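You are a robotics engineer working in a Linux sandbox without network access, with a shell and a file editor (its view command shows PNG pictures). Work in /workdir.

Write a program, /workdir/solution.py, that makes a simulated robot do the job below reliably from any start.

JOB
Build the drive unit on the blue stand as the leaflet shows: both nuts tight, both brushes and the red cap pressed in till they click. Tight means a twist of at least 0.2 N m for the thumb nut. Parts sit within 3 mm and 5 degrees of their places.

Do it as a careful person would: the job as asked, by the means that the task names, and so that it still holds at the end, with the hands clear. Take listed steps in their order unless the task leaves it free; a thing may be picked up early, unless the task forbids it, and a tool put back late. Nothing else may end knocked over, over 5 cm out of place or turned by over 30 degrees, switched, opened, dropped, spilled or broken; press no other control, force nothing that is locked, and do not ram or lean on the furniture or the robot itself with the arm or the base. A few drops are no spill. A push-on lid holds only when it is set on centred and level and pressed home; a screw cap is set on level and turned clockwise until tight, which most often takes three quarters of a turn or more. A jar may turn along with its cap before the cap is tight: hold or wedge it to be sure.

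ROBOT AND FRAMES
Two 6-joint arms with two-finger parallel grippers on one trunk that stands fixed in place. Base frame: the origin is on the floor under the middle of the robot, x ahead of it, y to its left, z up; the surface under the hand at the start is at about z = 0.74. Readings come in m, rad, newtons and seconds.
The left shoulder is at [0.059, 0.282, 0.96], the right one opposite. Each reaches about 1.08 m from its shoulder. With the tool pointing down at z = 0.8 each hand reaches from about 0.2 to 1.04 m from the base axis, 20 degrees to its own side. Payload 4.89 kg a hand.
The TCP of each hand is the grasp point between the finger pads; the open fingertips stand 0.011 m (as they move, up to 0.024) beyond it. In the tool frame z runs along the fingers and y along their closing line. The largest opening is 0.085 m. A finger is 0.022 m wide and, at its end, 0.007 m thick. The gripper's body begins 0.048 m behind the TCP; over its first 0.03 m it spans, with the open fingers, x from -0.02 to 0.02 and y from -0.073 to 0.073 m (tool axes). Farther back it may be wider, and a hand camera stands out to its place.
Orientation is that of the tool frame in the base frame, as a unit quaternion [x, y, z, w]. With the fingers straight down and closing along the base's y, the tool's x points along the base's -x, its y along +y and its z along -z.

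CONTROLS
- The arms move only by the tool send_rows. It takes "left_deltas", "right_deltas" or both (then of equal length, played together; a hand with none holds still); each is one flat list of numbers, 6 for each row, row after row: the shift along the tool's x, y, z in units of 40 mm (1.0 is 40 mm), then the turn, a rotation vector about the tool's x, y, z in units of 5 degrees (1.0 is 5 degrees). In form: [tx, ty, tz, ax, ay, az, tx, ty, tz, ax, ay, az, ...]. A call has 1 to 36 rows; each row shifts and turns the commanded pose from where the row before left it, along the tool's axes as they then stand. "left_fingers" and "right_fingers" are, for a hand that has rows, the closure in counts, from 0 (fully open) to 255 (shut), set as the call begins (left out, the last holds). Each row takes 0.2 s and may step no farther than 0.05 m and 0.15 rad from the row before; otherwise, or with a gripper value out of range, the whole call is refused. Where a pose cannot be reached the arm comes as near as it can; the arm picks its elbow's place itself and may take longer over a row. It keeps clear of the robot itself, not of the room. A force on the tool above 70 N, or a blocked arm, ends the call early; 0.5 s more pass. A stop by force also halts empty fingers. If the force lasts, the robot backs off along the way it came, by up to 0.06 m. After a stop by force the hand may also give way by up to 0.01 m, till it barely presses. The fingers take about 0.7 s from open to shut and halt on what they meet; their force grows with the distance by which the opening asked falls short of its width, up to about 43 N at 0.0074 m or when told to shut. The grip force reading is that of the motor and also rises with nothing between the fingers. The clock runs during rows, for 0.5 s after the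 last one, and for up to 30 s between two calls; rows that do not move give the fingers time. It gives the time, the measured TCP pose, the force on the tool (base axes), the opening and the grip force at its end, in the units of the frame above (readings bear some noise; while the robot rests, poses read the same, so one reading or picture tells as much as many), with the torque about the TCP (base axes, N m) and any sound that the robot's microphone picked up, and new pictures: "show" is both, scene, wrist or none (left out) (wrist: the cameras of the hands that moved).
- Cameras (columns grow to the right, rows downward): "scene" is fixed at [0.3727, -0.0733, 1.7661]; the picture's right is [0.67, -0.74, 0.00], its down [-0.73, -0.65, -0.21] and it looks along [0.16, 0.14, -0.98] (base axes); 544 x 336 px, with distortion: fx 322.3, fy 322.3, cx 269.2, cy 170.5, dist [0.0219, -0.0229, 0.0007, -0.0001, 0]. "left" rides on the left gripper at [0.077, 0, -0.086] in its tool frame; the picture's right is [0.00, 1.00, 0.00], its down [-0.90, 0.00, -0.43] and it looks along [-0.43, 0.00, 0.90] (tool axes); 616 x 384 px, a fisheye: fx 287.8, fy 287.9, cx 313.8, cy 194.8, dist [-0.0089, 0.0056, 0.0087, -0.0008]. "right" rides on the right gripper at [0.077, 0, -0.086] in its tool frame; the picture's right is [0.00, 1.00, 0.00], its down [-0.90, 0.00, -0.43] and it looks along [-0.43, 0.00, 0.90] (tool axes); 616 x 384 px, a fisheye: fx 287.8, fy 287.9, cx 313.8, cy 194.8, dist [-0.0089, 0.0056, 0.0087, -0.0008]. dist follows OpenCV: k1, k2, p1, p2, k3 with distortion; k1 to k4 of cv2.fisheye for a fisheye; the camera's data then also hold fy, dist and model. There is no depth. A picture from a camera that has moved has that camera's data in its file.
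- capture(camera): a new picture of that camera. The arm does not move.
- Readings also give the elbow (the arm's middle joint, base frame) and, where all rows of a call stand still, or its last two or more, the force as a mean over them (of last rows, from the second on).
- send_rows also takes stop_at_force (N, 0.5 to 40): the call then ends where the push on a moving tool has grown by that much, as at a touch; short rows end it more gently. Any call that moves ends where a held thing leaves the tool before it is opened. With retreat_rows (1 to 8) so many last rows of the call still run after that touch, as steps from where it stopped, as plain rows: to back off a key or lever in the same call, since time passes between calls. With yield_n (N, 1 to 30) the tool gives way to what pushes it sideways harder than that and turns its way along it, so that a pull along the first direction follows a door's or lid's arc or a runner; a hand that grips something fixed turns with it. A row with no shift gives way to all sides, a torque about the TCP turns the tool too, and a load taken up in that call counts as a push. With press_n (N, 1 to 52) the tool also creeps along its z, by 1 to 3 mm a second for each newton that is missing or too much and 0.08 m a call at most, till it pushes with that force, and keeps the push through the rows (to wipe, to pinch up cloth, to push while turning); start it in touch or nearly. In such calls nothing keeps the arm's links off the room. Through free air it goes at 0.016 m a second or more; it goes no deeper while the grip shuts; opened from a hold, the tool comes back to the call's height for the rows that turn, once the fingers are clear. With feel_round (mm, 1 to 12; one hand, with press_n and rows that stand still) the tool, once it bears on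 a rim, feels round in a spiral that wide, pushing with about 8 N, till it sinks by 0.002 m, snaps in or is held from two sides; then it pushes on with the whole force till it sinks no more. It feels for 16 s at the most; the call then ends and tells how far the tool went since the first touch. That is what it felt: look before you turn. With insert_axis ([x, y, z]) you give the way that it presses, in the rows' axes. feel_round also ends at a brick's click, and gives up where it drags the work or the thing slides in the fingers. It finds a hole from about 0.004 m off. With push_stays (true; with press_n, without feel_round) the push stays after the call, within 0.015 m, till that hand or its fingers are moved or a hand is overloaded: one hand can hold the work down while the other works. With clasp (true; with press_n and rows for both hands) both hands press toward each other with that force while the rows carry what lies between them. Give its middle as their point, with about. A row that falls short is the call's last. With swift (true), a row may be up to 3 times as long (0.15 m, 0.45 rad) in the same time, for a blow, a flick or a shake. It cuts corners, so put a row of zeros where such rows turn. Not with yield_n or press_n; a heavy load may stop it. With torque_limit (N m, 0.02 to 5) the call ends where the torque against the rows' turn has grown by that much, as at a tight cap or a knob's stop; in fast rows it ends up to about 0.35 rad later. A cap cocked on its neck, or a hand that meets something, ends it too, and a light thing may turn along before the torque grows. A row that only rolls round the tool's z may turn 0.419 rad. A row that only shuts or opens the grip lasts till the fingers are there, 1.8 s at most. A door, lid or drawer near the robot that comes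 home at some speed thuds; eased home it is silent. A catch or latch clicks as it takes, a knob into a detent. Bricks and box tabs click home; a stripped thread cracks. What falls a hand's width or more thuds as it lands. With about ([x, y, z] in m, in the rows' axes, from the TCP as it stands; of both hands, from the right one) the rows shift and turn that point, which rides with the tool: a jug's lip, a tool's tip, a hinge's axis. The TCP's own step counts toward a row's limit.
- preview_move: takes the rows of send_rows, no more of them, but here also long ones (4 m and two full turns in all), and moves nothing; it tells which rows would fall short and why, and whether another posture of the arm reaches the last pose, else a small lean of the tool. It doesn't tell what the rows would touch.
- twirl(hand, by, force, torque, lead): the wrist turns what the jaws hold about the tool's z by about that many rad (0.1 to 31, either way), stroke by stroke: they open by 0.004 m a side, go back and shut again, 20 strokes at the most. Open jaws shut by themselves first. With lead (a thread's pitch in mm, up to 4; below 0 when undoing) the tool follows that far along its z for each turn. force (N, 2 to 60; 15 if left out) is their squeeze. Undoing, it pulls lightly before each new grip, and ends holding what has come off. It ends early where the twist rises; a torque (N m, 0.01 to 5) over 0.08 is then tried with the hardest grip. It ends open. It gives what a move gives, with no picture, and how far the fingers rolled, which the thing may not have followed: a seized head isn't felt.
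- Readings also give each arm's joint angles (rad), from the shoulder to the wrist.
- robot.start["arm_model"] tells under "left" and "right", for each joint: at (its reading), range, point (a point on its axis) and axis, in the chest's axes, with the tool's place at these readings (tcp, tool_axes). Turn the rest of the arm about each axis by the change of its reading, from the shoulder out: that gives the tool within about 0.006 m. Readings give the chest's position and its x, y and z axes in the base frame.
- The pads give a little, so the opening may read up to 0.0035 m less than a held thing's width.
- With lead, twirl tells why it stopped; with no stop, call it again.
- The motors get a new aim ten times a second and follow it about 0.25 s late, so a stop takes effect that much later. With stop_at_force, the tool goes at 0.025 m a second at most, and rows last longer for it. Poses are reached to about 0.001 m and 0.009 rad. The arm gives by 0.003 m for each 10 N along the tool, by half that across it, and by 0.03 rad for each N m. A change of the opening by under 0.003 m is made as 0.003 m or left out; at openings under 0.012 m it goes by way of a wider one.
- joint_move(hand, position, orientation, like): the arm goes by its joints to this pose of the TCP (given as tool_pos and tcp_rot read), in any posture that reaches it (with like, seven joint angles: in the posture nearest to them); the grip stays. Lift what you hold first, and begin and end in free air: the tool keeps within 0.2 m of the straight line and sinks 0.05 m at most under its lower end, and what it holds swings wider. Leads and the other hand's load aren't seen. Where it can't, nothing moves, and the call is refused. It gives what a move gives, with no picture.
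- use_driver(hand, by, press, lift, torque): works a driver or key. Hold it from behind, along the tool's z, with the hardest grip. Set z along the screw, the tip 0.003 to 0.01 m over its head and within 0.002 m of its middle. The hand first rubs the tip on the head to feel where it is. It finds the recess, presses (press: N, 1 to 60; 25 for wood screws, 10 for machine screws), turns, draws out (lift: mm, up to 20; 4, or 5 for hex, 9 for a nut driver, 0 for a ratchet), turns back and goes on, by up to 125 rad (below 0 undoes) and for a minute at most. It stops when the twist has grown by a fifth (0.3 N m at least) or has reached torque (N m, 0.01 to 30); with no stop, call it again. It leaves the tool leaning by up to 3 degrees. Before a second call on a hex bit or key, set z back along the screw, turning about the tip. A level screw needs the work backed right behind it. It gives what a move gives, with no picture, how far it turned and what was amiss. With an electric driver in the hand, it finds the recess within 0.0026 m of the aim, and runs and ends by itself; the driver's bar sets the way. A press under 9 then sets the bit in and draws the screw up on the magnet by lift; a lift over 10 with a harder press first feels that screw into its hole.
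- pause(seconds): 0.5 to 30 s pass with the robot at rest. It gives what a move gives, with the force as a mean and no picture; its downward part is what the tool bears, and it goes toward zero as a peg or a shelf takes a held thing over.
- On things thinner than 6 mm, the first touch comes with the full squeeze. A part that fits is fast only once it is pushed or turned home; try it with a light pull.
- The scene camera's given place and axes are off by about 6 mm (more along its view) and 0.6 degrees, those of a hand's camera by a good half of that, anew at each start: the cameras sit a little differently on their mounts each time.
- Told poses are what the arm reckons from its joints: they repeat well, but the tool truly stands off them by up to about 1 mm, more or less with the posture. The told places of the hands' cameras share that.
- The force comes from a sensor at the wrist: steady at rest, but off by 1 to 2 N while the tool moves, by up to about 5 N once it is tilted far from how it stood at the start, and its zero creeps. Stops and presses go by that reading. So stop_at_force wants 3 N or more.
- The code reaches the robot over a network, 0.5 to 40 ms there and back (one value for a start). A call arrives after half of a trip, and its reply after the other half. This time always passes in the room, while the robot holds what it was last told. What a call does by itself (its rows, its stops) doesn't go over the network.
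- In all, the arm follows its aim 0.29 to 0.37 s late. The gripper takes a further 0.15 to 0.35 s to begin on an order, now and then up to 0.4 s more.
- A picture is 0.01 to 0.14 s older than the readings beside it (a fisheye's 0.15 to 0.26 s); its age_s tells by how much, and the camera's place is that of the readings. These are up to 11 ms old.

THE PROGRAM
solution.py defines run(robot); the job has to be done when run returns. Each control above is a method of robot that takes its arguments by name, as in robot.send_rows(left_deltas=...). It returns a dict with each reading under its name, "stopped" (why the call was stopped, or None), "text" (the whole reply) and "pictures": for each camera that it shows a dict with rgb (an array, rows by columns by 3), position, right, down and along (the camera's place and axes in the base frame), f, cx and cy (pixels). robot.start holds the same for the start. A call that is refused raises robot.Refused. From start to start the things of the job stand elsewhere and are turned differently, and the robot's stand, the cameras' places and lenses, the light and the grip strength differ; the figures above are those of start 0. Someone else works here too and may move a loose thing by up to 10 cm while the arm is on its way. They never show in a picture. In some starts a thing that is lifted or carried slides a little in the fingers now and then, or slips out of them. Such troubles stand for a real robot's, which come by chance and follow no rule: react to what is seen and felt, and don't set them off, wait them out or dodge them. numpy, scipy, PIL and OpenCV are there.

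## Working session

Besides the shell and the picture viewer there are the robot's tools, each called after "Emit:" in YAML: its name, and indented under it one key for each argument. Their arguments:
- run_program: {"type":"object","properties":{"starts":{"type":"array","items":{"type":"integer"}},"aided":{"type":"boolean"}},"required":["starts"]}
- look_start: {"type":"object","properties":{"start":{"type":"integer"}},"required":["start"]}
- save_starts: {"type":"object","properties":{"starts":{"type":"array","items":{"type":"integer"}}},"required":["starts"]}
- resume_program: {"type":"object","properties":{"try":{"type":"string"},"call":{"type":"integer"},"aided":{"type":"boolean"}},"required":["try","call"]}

Start 0 reads:
clock: 0.0
left_tool_pos: [0.6217, 0.2816, 1.0387]
left_tcp_rot: [0.0, 1.0, 0.0, 0.001]
left_ft_force: [0.0, 0.0, 0.0]
left_ft_torque: [0.0, 0.0, 0.0]
left_opening: 0.0853
left_grasp_force: 0.1
left_joint angles: [0.009, 0.195, 0.0, 1.623, 1.82, 1.571, 0.007]
left_elbow: [0.1431, 0.412, 1.3771]
right_tool_pos: [0.626, -0.2008, 1.0184]
right_tcp_rot: [0.001, 1.0, 0.004, -0.002]
right_ft_force: [0.0, 0.0, 0.0]
right_ft_torque: [0.0, 0.0, 0.0]
right_opening: 0.0853
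right_grasp_force: 0.0
right_joint angles: [0.145, 0.276, 0.0, 1.576, 1.848, 1.564, 0.145]
right_elbow: [0.173, -0.3962, 1.369]
chest position: [0.0, 0.0001, 0.9602]
chest axes: [[1.0, 0.0, 0.0], [0.0, 1.0, 0.0], [0.0, 0.0, 1.0]]
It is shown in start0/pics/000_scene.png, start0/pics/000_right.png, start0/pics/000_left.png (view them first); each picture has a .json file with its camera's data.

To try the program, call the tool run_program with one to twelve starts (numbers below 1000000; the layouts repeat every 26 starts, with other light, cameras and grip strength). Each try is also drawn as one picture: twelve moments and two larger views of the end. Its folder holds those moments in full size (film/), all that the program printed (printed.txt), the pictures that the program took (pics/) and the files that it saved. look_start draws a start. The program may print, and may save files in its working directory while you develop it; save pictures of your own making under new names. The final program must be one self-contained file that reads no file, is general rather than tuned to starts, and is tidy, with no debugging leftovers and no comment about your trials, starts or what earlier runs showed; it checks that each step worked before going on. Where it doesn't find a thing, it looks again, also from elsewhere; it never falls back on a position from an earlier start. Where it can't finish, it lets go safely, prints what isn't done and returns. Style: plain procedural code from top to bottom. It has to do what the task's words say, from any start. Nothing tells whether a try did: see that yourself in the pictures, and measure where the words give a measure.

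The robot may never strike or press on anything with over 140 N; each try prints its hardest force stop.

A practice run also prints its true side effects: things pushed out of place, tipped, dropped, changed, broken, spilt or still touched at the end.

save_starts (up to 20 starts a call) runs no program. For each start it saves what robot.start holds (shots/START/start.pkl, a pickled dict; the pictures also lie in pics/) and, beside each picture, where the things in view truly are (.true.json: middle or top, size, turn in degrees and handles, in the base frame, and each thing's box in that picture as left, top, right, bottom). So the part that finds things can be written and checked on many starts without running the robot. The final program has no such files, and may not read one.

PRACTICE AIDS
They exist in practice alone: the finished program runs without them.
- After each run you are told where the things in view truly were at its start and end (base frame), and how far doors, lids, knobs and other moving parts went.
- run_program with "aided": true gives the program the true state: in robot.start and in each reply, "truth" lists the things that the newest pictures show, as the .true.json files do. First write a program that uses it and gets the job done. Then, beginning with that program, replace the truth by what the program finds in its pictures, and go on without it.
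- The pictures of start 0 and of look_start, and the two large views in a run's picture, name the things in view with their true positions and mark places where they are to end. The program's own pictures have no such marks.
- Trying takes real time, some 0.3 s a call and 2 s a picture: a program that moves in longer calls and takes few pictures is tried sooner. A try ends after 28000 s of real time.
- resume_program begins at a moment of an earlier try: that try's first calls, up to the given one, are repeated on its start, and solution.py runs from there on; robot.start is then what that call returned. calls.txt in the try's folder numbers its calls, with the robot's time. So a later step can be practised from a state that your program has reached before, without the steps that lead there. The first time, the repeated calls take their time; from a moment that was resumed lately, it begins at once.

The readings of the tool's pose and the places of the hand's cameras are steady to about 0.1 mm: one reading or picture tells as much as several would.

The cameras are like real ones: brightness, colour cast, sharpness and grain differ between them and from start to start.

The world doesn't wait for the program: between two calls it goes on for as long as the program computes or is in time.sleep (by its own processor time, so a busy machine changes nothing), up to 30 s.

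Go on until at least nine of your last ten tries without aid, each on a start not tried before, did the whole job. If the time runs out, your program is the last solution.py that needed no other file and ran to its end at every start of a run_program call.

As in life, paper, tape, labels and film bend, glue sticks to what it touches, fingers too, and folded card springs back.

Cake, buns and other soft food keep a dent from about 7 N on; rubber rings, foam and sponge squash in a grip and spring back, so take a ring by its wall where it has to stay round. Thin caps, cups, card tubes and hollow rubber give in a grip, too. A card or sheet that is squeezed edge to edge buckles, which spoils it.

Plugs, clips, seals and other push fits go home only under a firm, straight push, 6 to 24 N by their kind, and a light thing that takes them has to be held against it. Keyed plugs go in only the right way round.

```bash
cd /workdir && ls -laR . | head -50 && cat start0/pics/*.json
```

```text
.:
total 16
drwxr-xr-x  4 agent agent 4096 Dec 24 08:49 .
drwxr-xr-x 22 root  root  4096 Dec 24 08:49 ..
drwxr-xr-x  2 agent agent 4096 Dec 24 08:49 pics
drwxr-xr-x  3 agent agent 4096 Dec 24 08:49 start0

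./pics:
total 8
drwxr-xr-x 2 agent agent 4096 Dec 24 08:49 .
drwxr-xr-x 4 agent agent 4096 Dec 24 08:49 ..

./start0:
total 12
drwxr-xr-x 3 agent agent 4096 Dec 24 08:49 .
drwxr-xr-x 4 agent agent 4096 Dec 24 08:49 ..
drwxr-xr-x 2 agent agent 4096 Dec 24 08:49 pics

./start0/pics:
total 940
drwxr-xr-x 2 agent agent   4096 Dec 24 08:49 .
drwxr-xr-x 3 agent agent   4096 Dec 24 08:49 ..
-rw-r--r-- 1 agent agent    274 Jan  1  1970 000_left.json
-rw-r--r-- 1 agent agent 330814 Jan  1  1970 000_left.png
-rw-r--r-- 1 agent agent    270 Jan  1  1970 000_right.json
-rw-r--r-- 1 agent agent 319132 Jan  1  1970 000_right.png
-rw-r--r-- 1 agent agent    276 Jan  1  1970 000_scene.json
-rw-r--r-- 1 agent agent 288601 Jan  1  1970 000_scene.png
{"position": [0.5453, 0.2825, 1.1235], "right": [-0.0002, 1.0, -0.0006], "down": [0.9022, 0.0004, 0.4314], "along": [0.4314, -0.0005, -0.9022], "f": 287.8, "cx": 313.8, "cy": 194.8, "fy": 287.9, "dist": [-0.0089, 0.0056, 0.0087, -0.0008], "model": "fisheye", "age_s": 0.165}{"position": [0.5495, -0.1995, 1.1041], "right": [0.0006, 1.0, 0.0057], "down": [0.9043, -0.003, 0.4271], "along": [0.427, 0.005, -0.9042], "f": 287.8, "cx": 313.8, "cy": 194.8, "fy": 287.9, "dist": [-0.0089, 0.0056, 0.0087, -0.0008], "model": "fisheye", "age_s": 0.178}{"position": [0.3727, -0.0733, 1.7661], "right": [0.6676, -0.7445, 0.0], "down": [-0.7276, -0.6524, -0.2122], "along": [0.158, 0.1417, -0.9772], "f": 322.3, "cx": 269.2, "cy": 170.5, "fy": 322.3, "dist": [0.0219, -0.0229, 0.0007, -0.0001, 0], "model": "radial", "age_s": 0.11}
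```

View /workdir/start0/pics/000_scene.png

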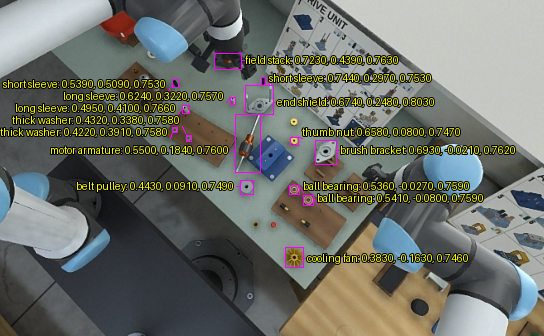

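View /workdir/start0/pics/000_right.png

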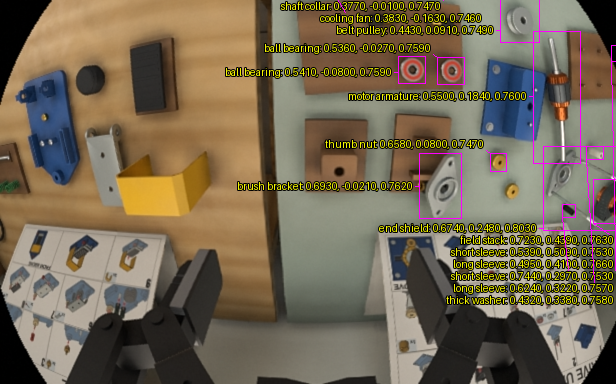

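View /workdir/start0/pics/000_left.png

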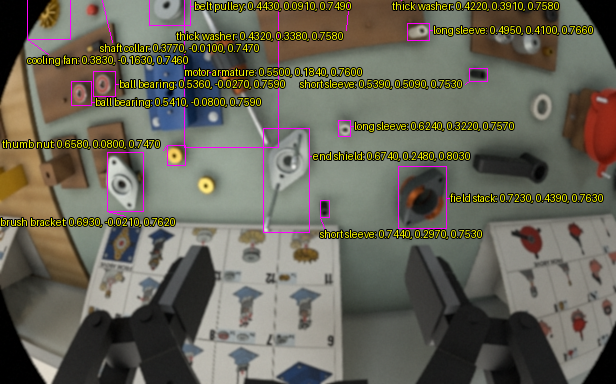

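Emit:
save_starts:
  starts: [0,1,2,3,4,5,6,7,8,9,10,11,12,13,14,15,16,17,18,19]

```text
shots/0: start.pkl, pics/000_scene.true.json, pics/000_right.true.json, pics/000_left.true.json
shots/1: start.pkl, pics/000_scene.true.json, pics/000_right.true.json, pics/000_left.true.json
shots/2: start.pkl, pics/000_scene.true.json, pics/000_right.true.json, pics/000_left.true.json
shots/3: start.pkl, pics/000_scene.true.json, pics/000_right.true.json, pics/000_left.true.json
shots/4: start.pkl, pics/000_scene.true.json, pics/000_right.true.json, pics/000_left.true.json
shots/5: start.pkl, pics/000_scene.true.json, pics/000_right.true.json, pics/000_left.true.json
shots/6: start.pkl, pics/000_scene.true.json, pics/000_right.true.json, pics/000_left.true.json
shots/7: start.pkl, pics/000_scene.true.json, pics/000_right.true.json, pics/000_left.true.json
shots/8: start.pkl, pics/000_scene.true.json, pics/000_right.true.json, pics/000_left.true.json
shots/9: start.pkl, pics/000_scene.true.json, pics/000_right.true.json, pics/000_left.true.json
shots/10: start.pkl, pics/000_scene.true.json, pics/000_right.true.json, pics/000_left.true.json
shots/11: start.pkl, pics/000_scene.true.json, pics/000_right.true.json, pics/000_left.true.json
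shots/12: start.pkl, pics/000_scene.true.json, pics/000_right.true.json, pics/000_left.true.json
shots/13: start.pkl, pics/000_scene.true.json, pics/000_right.true.json, pics/000_left.true.json
shots/14: start.pkl, pics/000_scene.true.json, pics/000_right.true.json, pics/000_left.true.json
shots/15: start.pkl, pics/000_scene.true.json, pics/000_right.true.json, pics/000_left.true.json
shots/16: start.pkl, pics/000_scene.true.json, pics/000_right.true.json, pics/000_left.true.json
shots/17: start.pkl, pics/000_scene.true.json, pics/000_right.true.json, pics/000_left.true.json
shots/18: start.pkl, pics/000_scene.true.json, pics/000_right.true.json, pics/000_left.true.json
shots/19: start.pkl, pics/000_scene.true.json, pics/000_right.true.json, pics/000_left.true.json
```

Emit:
save_starts:
  starts: [20,21,22,23,24,25]

```text
shots/20: start.pkl, pics/000_scene.true.json, pics/000_right.true.json, pics/000_left.true.json
shots/21: start.pkl, pics/000_scene.true.json, pics/000_right.true.json, pics/000_left.true.json
shots/22: start.pkl, pics/000_scene.true.json, pics/000_right.true.json, pics/000_left.true.json
shots/23: start.pkl, pics/000_scene.true.json, pics/000_right.true.json, pics/000_left.true.json
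shots/24: start.pkl, pics/000_scene.true.json, pics/000_right.true.json, pics/000_left.true.json
shots/25: start.pkl, pics/000_scene.true.json, pics/000_right.true.json, pics/000_left.true.json
```

```bash
cd /workdir && ls -la shots/0 shots/0/pics && cat shots/0/pics/000_scene.true.json && python3 -c "
import pickle
d=pickle.load(open('shots/0/start.pkl','rb'))
for k,v in d.items():
    if k=='pictures':
        for c,p in v.items(): print(c,{a:(b if a!='rgb' else b.shape) for a,b in p.items()})
    else: print(k,v)
"; nproc; free -g; python3 -c "import cv2, scipy, numpy, sys; print(cv2.__version__, scipy.__version__, numpy.__version__, sys.version)"; pip list 2>/dev/null
```

```text
shots/0:
total 1940
drwxr-xr-x  3 agent agent    4096 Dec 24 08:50 .
drwxr-xr-x 28 agent agent    4096 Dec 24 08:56 ..
drwxr-xr-x  2 agent agent    4096 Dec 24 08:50 pics
-rw-r--r--  1 agent agent 1972580 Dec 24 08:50 start.pkl

shots/0/pics:
total 900
drwxr-xr-x 2 agent agent   4096 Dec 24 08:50 .
drwxr-xr-x 3 agent agent   4096 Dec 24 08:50 ..
-rw-r--r-- 1 agent agent    274 Jan  1  1970 000_left.json
-rw-r--r-- 1 agent agent 305410 Jan  1  1970 000_left.png
-rw-r--r-- 1 agent agent   2766 Jan  1  1970 000_left.true.json
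-rw-r--r-- 1 agent agent    270 Jan  1  1970 000_right.json
-rw-r--r-- 1 agent agent 301221 Jan  1  1970 000_right.png
-rw-r--r-- 1 agent agent   2743 Jan  1  1970 000_right.true.json
-rw-r--r-- 1 agent agent    276 Jan  1  1970 000_scene.json
-rw-r--r-- 1 agent agent 277597 Jan  1  1970 000_scene.png
-rw-r--r-- 1 agent agent   2745 Jan  1  1970 000_scene.true.json
{"time_s": 0.0, "things": [{"name": "end shield", "centre": [0.674, 0.248, 0.803], "size": [0.056, 0.098, 0.126], "yaw": 65.0, "tilt": 0, "foot_top_z": [0.74, 0.866], "box": [245, 85, 273, 114]}, {"name": "field stack", "centre": [0.723, 0.439, 0.763], "size": [0.056, 0.094, 0.046], "yaw": 60.0, "tilt": 0, "foot_top_z": [0.74, 0.786], "box": [214, 53, 241, 69]}, {"name": "motor armature", "centre": [0.55, 0.184, 0.76], "size": [0.04, 0.04, 0.204], "yaw": -68.0, "tilt": 90, "foot_top_z": [0.735, 0.785], "box": [235, 114, 260, 172]}, {"name": "brush bracket", "centre": [0.693, -0.021, 0.762], "size": [0.058, 0.098, 0.032], "yaw": 92.0, "tilt": 14, "foot_top_z": [0.735, 0.79], "box": [315, 140, 336, 164]}, {"name": "ball bearing", "centre": [0.536, -0.027, 0.759], "size": [0.03, 0.03, 0.009], "yaw": -85.0, "tilt": 0, "foot_top_z": [0.755, 0.764], "box": [289, 185, 299, 194]}, {"name": "short sleeve", "centre": [0.539, 0.509, 0.753], "size": [0.013, 0.013, 0.027], "yaw": -179.0, "tilt": 0, "foot_top_z": [0.74, 0.767], "box": [172, 79, 178, 87]}, {"name": "long sleeve", "centre": [0.495, 0.41, 0.766], "size": [0.013, 0.013, 0.035], "yaw": -9.0, "tilt": 0, "foot_top_z": [0.749, 0.784], "box": [182, 105, 189, 113]}, {"name": "thick washer", "centre": [0.422, 0.391, 0.758], "size": [0.018, 0.018, 0.002], "yaw": -80.0, "tilt": 6, "foot_top_z": [0.756, 0.761], "box": [172, 127, 177, 132]}, {"name": "ball bearing", "centre":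 [0.541, -0.08, 0.759], "size": [0.03, 0.03, 0.009], "yaw": -85.0, "tilt": 0, "foot_top_z": [0.755, 0.764], "box": [303, 195, 313, 205]}, {"name": "short sleeve", "centre": [0.744, 0.297, 0.753], "size": [0.013, 0.013, 0.027], "yaw": 141.0, "tilt": 0, "foot_top_z": [0.74, 0.767], "box": [261, 77, 265, 85]}, {"name": "long sleeve", "centre": [0.624, 0.322, 0.757], "size": [0.013, 0.013, 0.035], "yaw": 12.0, "tilt": 0, "foot_top_z": [0.74, 0.775], "box": [230, 97, 235, 104]}, {"name": "thick washer", "centre": [0.432, 0.338, 0.758], "size": [0.018, 0.018, 0.002], "yaw": -79.0, "tilt": 6, "foot_top_z": [0.756, 0.761], "box": [186, 135, 191, 141]}, {"name": "shaft collar", "centre": [0.377, -0.01, 0.747], "size": [0.018, 0.018, 0.015], "yaw": -4.0, "tilt": 0, "foot_top_z": [0.74, 0.755]}, {"name": "cooling fan", "centre": [0.383, -0.163, 0.746], "size": [0.056, 0.056, 0.012], "yaw": -138.0, "tilt": 0, "foot_top_z": [0.74, 0.752], "box": [285, 247, 303, 267]}, {"name": "belt pulley", "centre": [0.443, 0.091, 0.749], "size": [0.04, 0.04, 0.018], "yaw": 32.0, "tilt": 0, "foot_top_z": [0.74, 0.758], "box": [240, 180, 253, 194]}, {"name": "thumb nut", "centre": [0.658, 0.08, 0.747], "size": [0.025, 0.025, 0.015], "yaw": -18.0, "tilt": 0, "foot_top_z": [0.74, 0.755], "box": [290, 137, 298, 145]}]}stopped None
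text clock: 0.0
left_tool_pos: [0.6217, 0.2816, 1.0387]
left_tcp_rot: [0.0, 1.0, 0.0, 0.001]
left_ft_force: [0.0, 0.0, 0.0]
left_ft_torque: [0.0, 0.0, 0.0]
left_opening: 0.0853
left_grasp_force: 0.1
left_joint angles: [0.009, 0.195, 0.0, 1.623, 1.82, 1.571, 0.007]
left_elbow: [0.1431, 0.412, 1.3771]
right_tool_pos: [0.626, -0.2008, 1.0184]
right_tcp_rot: [0.001, 1.0, 0.004, -0.002]
right_ft_force: [0.0, 0.0, 0.0]
right_ft_torque: [0.0, 0.0, 0.0]
right_opening: 0.0853
right_grasp_force: 0.0
right_joint angles: [0.145, 0.276, 0.0, 1.576, 1.848, 1.564, 0.145]
right_elbow: [0.173, -0.3962, 1.369]
chest position: [0.0, 0.0001, 0.9602]
chest axes: [[1.0, 0.0, 0.0], [0.0, 1.0, 0.0], [0.0, 0.0, 1.0]]
clock 0.0
left_tool_pos [0.6217, 0.2816, 1.0387]
left_tcp_rot [0.0, 1.0, 0.0, 0.001]
left_ft_force [0.0, 0.0, 0.0]
left_ft_torque [0.0, 0.0, 0.0]
left_opening 0.0853
left_grasp_force 0.1
left_joint angles [0.009, 0.195, 0.0, 1.623, 1.82, 1.571, 0.007]
left_elbow [0.1431, 0.412, 1.3771]
right_tool_pos [0.626, -0.2008, 1.0184]
right_tcp_rot [0.001, 1.0, 0.004, -0.002]
right_ft_force [0.0, 0.0, 0.0]
right_ft_torque [0.0, 0.0, 0.0]
right_opening 0.0853
right_grasp_force 0.0
right_joint angles [0.145, 0.276, 0.0, 1.576, 1.848, 1.564, 0.145]
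right_elbow [0.173, -0.3962, 1.369]
chest position [0.0, 0.0001, 0.9602]
chest axes [[1.0, 0.0, 0.0], [0.0, 1.0, 0.0], [0.0, 0.0, 1.0]]
scene {'position': array([ 0.3727, -0.0733,  1.7661]), 'right': array([ 0.6676, -0.7445,  0.    ]), 'down': array([-0.7276, -0.6524, -0.2122]), 'along': array([ 0.158 ,  0.1417, -0.9772]), 'f': 322.3, 'cx': 269.2, 'cy': 170.5, 'fy': 322.3, 'dist': array([ 0.0219, -0.0229,  0.0007, -0.0001,  0.    ]), 'model': 'radial', 'age_s': 0.11, 'rgb': (336, 544, 3)}
right {'position': array([ 0.5495, -0.1995,  1.1041]), 'right': array([6.0e-04, 1.0e+00, 5.7e-03]), 'down': array([ 0.9043, -0.003 ,  0.4271]), 'along': array([ 0.427 ,  0.005 , -0.9042]), 'f': 287.8, 'cx': 313.8, 'cy': 194.8, 'fy': 287.9, 'dist': array([-0.0089,  0.0056,  0.0087, -0.0008]), 'model': 'fisheye', 'age_s': 0.178, 'rgb': (384, 616, 3)}
left {'position': array([0.5453, 0.2825, 1.1235]), 'right': array([-2.e-04,  1.e+00, -6.e-04]), 'down': array([9.022e-01, 4.000e-04, 4.314e-01]), 'along': array([ 4.314e-01, -5.000e-04, -9.022e-01]), 'f': 287.8, 'cx': 313.8, 'cy': 194.8, 'fy': 287.9, 'dist': array([-0.0089,  0.0056,  0.0087, -0.0008]), 'model': 'fisheye', 'age_s': 0.165, 'rgb': (384, 616, 3)}
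arm_model {'left': {'at': [0.00785, 0.19548, 0.0, 1.62351, 1.8202, 1.57115, 0.00768], 'range': [[-2.96706, 2.96706], [-1.65806, 1.95477], [0.0, 0.0], [0.03491, 2.86234], [-1.15192, 4.76475], [-2.96706, 2.96706], [-3.05433, 3.05433]], 'point': [[0.06, 0.42, 0.0], [0.0589, 0.282, 0.0], [0.0589, 0.282, 0.0], [0.1425, 0.4123, 0.4169], [0.5225, 0.4094, 0.3206], [0.5215, 0.2824, 0.3206], [0.6216, 0.2816, 0.2207]], 'axis': [[0.0, 0.0, -1.0], [0.0079, 1.0, 0.0], [0.0, 0.0, 0.0], [0.0079, 1.0, 0.0], [-0.0079, -1.0, 0.0], [1.0, -0.0079, 0.0012], [-0.0012, -0.0003, 1.0]], 'slides': [False, False, False, False, False, False, False], 'tcp': [0.6218, 0.2816, 0.0787], 'tool_axes': [[-1.0, 0.0002, -0.0012], [0.0002, 1.0, 0.0003], [0.0012, 0.0003, -1.0]]}, 'right': {'at': [0.14399, 0.27524, 0.0, 1.57568, 1.84848, 1.56364, 0.14521], 'range': [[-2.96706, 2.96706], [-1.65806, 1.95477], [0.0, 0.0], [0.03491, 2.86234], [-1.15192, 4.76475], [-2.96706, 2.96706], [-3.05433, 3.05433]], 'point': [[0.06, -0.42, 0.0], [0.0402, -0.2834, 0.0], [0.0402, -0.2834, 0.0], [0.1733, -0.3965, 0.409], [0.5461, -0.3424, 0.3006], [0.5279, -0.2167, 0.3006], [0.6265, -0.2017, 0.2003]], 'axis': [[0.0, 0.0, 1.0], [-0.1435, 0.9896, 0.0], [0.0, 0.0, 0.0], [-0.1435, 0.9896, 0.0], [0.1435, -0.9896, 0.0], [-0.9896, -0.1435, 0.0025], [-0.0034, 0.0066, -1.0]], 'slides': [False, False, False, False, False, False, False], 'tcp': [0.626, -0.2008, 0.0583], 'tool_axes': [[-1.0, 0.0012, 0.0035], [0.0013, 1.0, 0.0066], [-0.0034, 0.0066, -1.0]]}}
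2
               total        used        free      shared  buff/cache   available
Mem:               3           0           3           0           0           3
Swap:              0           0           0
4.12.0 1.16.1 2.3.5 3.13.15 (main, Aug  5 2026, 12:25:43) [GCC 15.3.0]
```

```bash
cd /workdir && mkdir -p view && cat > tools_view.py <<'E'
import cv2, numpy as np, sys
def up(path,out,s=3,box=None):
    im=cv2.imread(path)
    if box: im=im[box[1]:box[3],box[0]:box[2]]
    cv2.imwrite(out,cv2.resize(im,None,fx=s,fy=s,interpolation=cv2.INTER_CUBIC))
def grid(paths,out,cols=2,s=1,box=None):
    ims=[cv2.imread(p) if isinstance(p,str) else p for p in paths]
    if box: ims=[im[box[1]:box[3],box[0]:box[2]] for im in ims]
    ims=[cv2.resize(i,None,fx=s,fy=s,interpolation=cv2.INTER_CUBIC) for i in ims]
    h=max(i.shape[0] for i in ims);w=max(i.shape[1] for i in ims)
    rows=(len(ims)+cols-1)//cols
    G=np.zeros((rows*h,cols*w,3),np.uint8)
    for k,i in enumerate(ims):
        G[k//cols*h:k//cols*h+i.shape[0],k%cols*w:k%cols*w+i.shape[1]]=i
        if isinstance(paths[k],str): cv2.putText(G,paths[k][-32:],(k%cols*w+3,k//cols*h+12),0,0.4,(0,255,255),1)
    cv2.imwrite(out,G)
E
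python3 -c "
from tools_view import *
up('shots/0/pics/000_scene.png','view/a.png',3)
up('shots/0/pics/000_left.png','view/b.png',2.6)
up('shots/0/pics/000_right.png','view/c.png',2.6)
grid([f'shots/{i}/pics/000_scene.png' for i in range(1,13)],'view/d.png',3)
"
```

```text
(no output)
```

View /workdir/view/a.png

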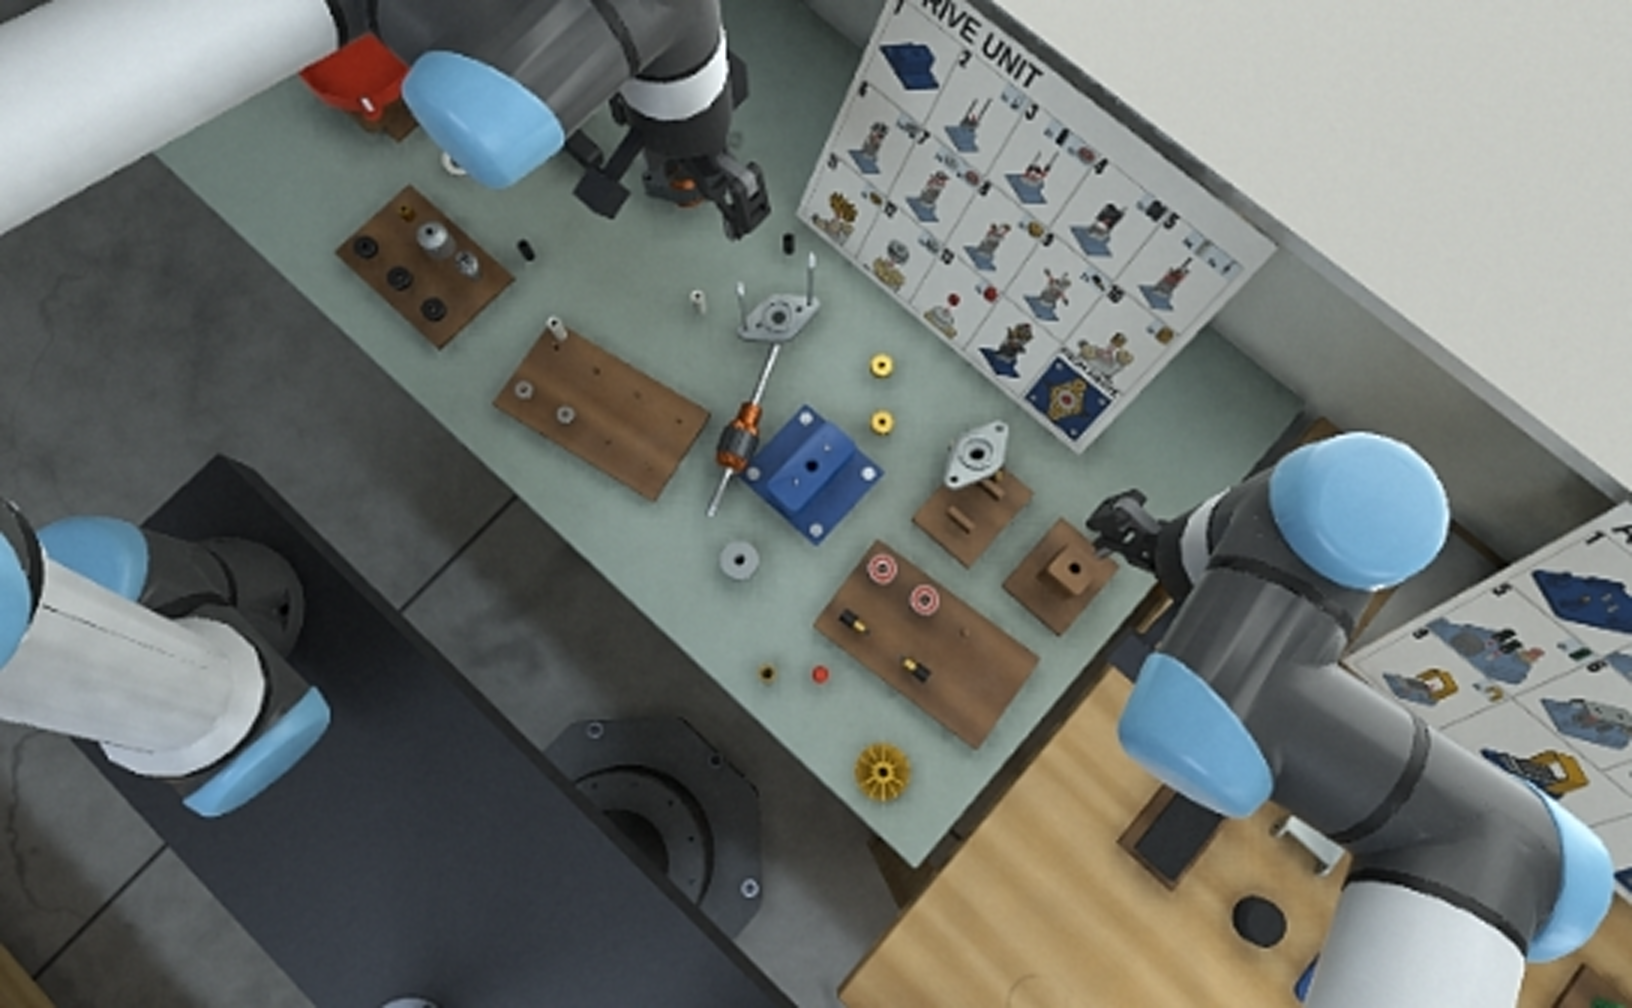

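View /workdir/view/d.png

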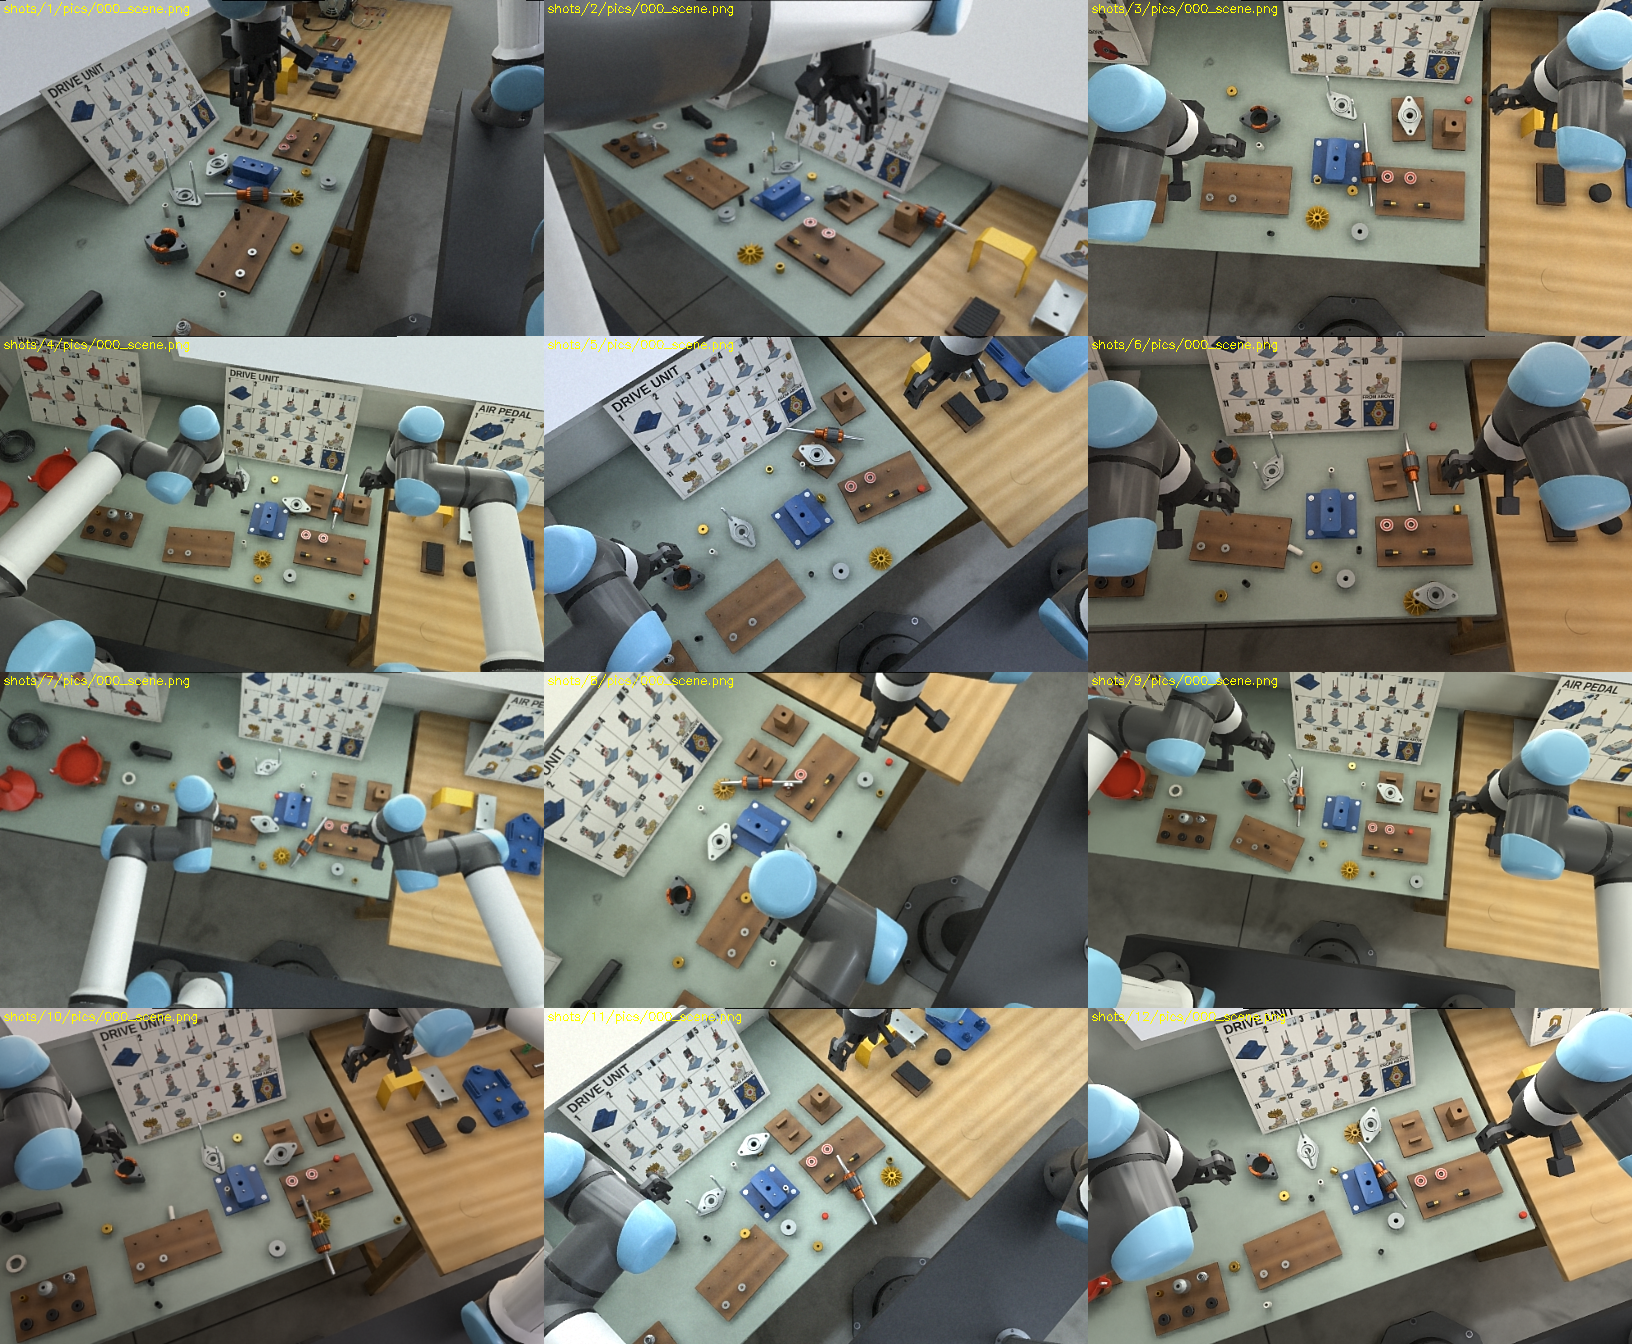

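```bash
cd /workdir && python3 -c "
from tools_view import *
grid([f'shots/{i}/pics/000_scene.png' for i in range(13,26)],'view/d.png',3)
import json,collections
T=collections.defaultdict(list)
for i in range(26):
    S={}
    for c in ['scene','left','right']:
        for t in json.load(open(f'shots/{i}/pics/000_{c}.true.json'))['things']:
            S[(t['name'],tuple(t.get('centre',t.get('top'))))]=t
    for k,t in S.items(): T[k[0]].append((i,t))
for n,l in T.items():
    print(n,len(l),set(tuple(t['size']) for i,t in l), set(k for i,t in l for k in t))
"
```

```text
end shield 26 {(0.056, 0.098, 0.126)} {'yaw', 'name', 'box', 'tilt', 'size', 'centre', 'foot_top_z'}
field stack 26 {(0.056, 0.094, 0.046)} {'yaw', 'name', 'box', 'tilt', 'size', 'centre', 'foot_top_z'}
motor armature 26 {(0.04, 0.04, 0.204)} {'yaw', 'name', 'box', 'tilt', 'size', 'centre', 'foot_top_z'}
brush bracket 26 {(0.058, 0.098, 0.032)} {'yaw', 'name', 'box', 'tilt', 'size', 'centre', 'foot_top_z'}
ball bearing 52 {(0.03, 0.03, 0.009)} {'yaw', 'name', 'box', 'tilt', 'size', 'centre', 'foot_top_z'}
short sleeve 52 {(0.013, 0.013, 0.027)} {'yaw', 'name', 'box', 'tilt', 'size', 'centre', 'foot_top_z'}
long sleeve 52 {(0.013, 0.013, 0.035)} {'yaw', 'name', 'box', 'tilt', 'size', 'centre', 'foot_top_z'}
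thick washer 52 {(0.018, 0.018, 0.002)} {'yaw', 'name', 'box', 'tilt', 'size', 'centre', 'foot_top_z'}
shaft collar 26 {(0.018, 0.018, 0.015)} {'yaw', 'name', 'box', 'tilt', 'size', 'centre', 'foot_top_z'}
cooling fan 26 {(0.056, 0.056, 0.012)} {'yaw', 'name', 'box', 'tilt', 'size', 'centre', 'foot_top_z'}
belt pulley 26 {(0.04, 0.04, 0.018)} {'yaw', 'name', 'box', 'tilt', 'size', 'centre', 'foot_top_z'}
thumb nut 26 {(0.025, 0.025, 0.015)} {'yaw', 'name', 'box', 'tilt', 'size', 'centre', 'foot_top_z'}
```

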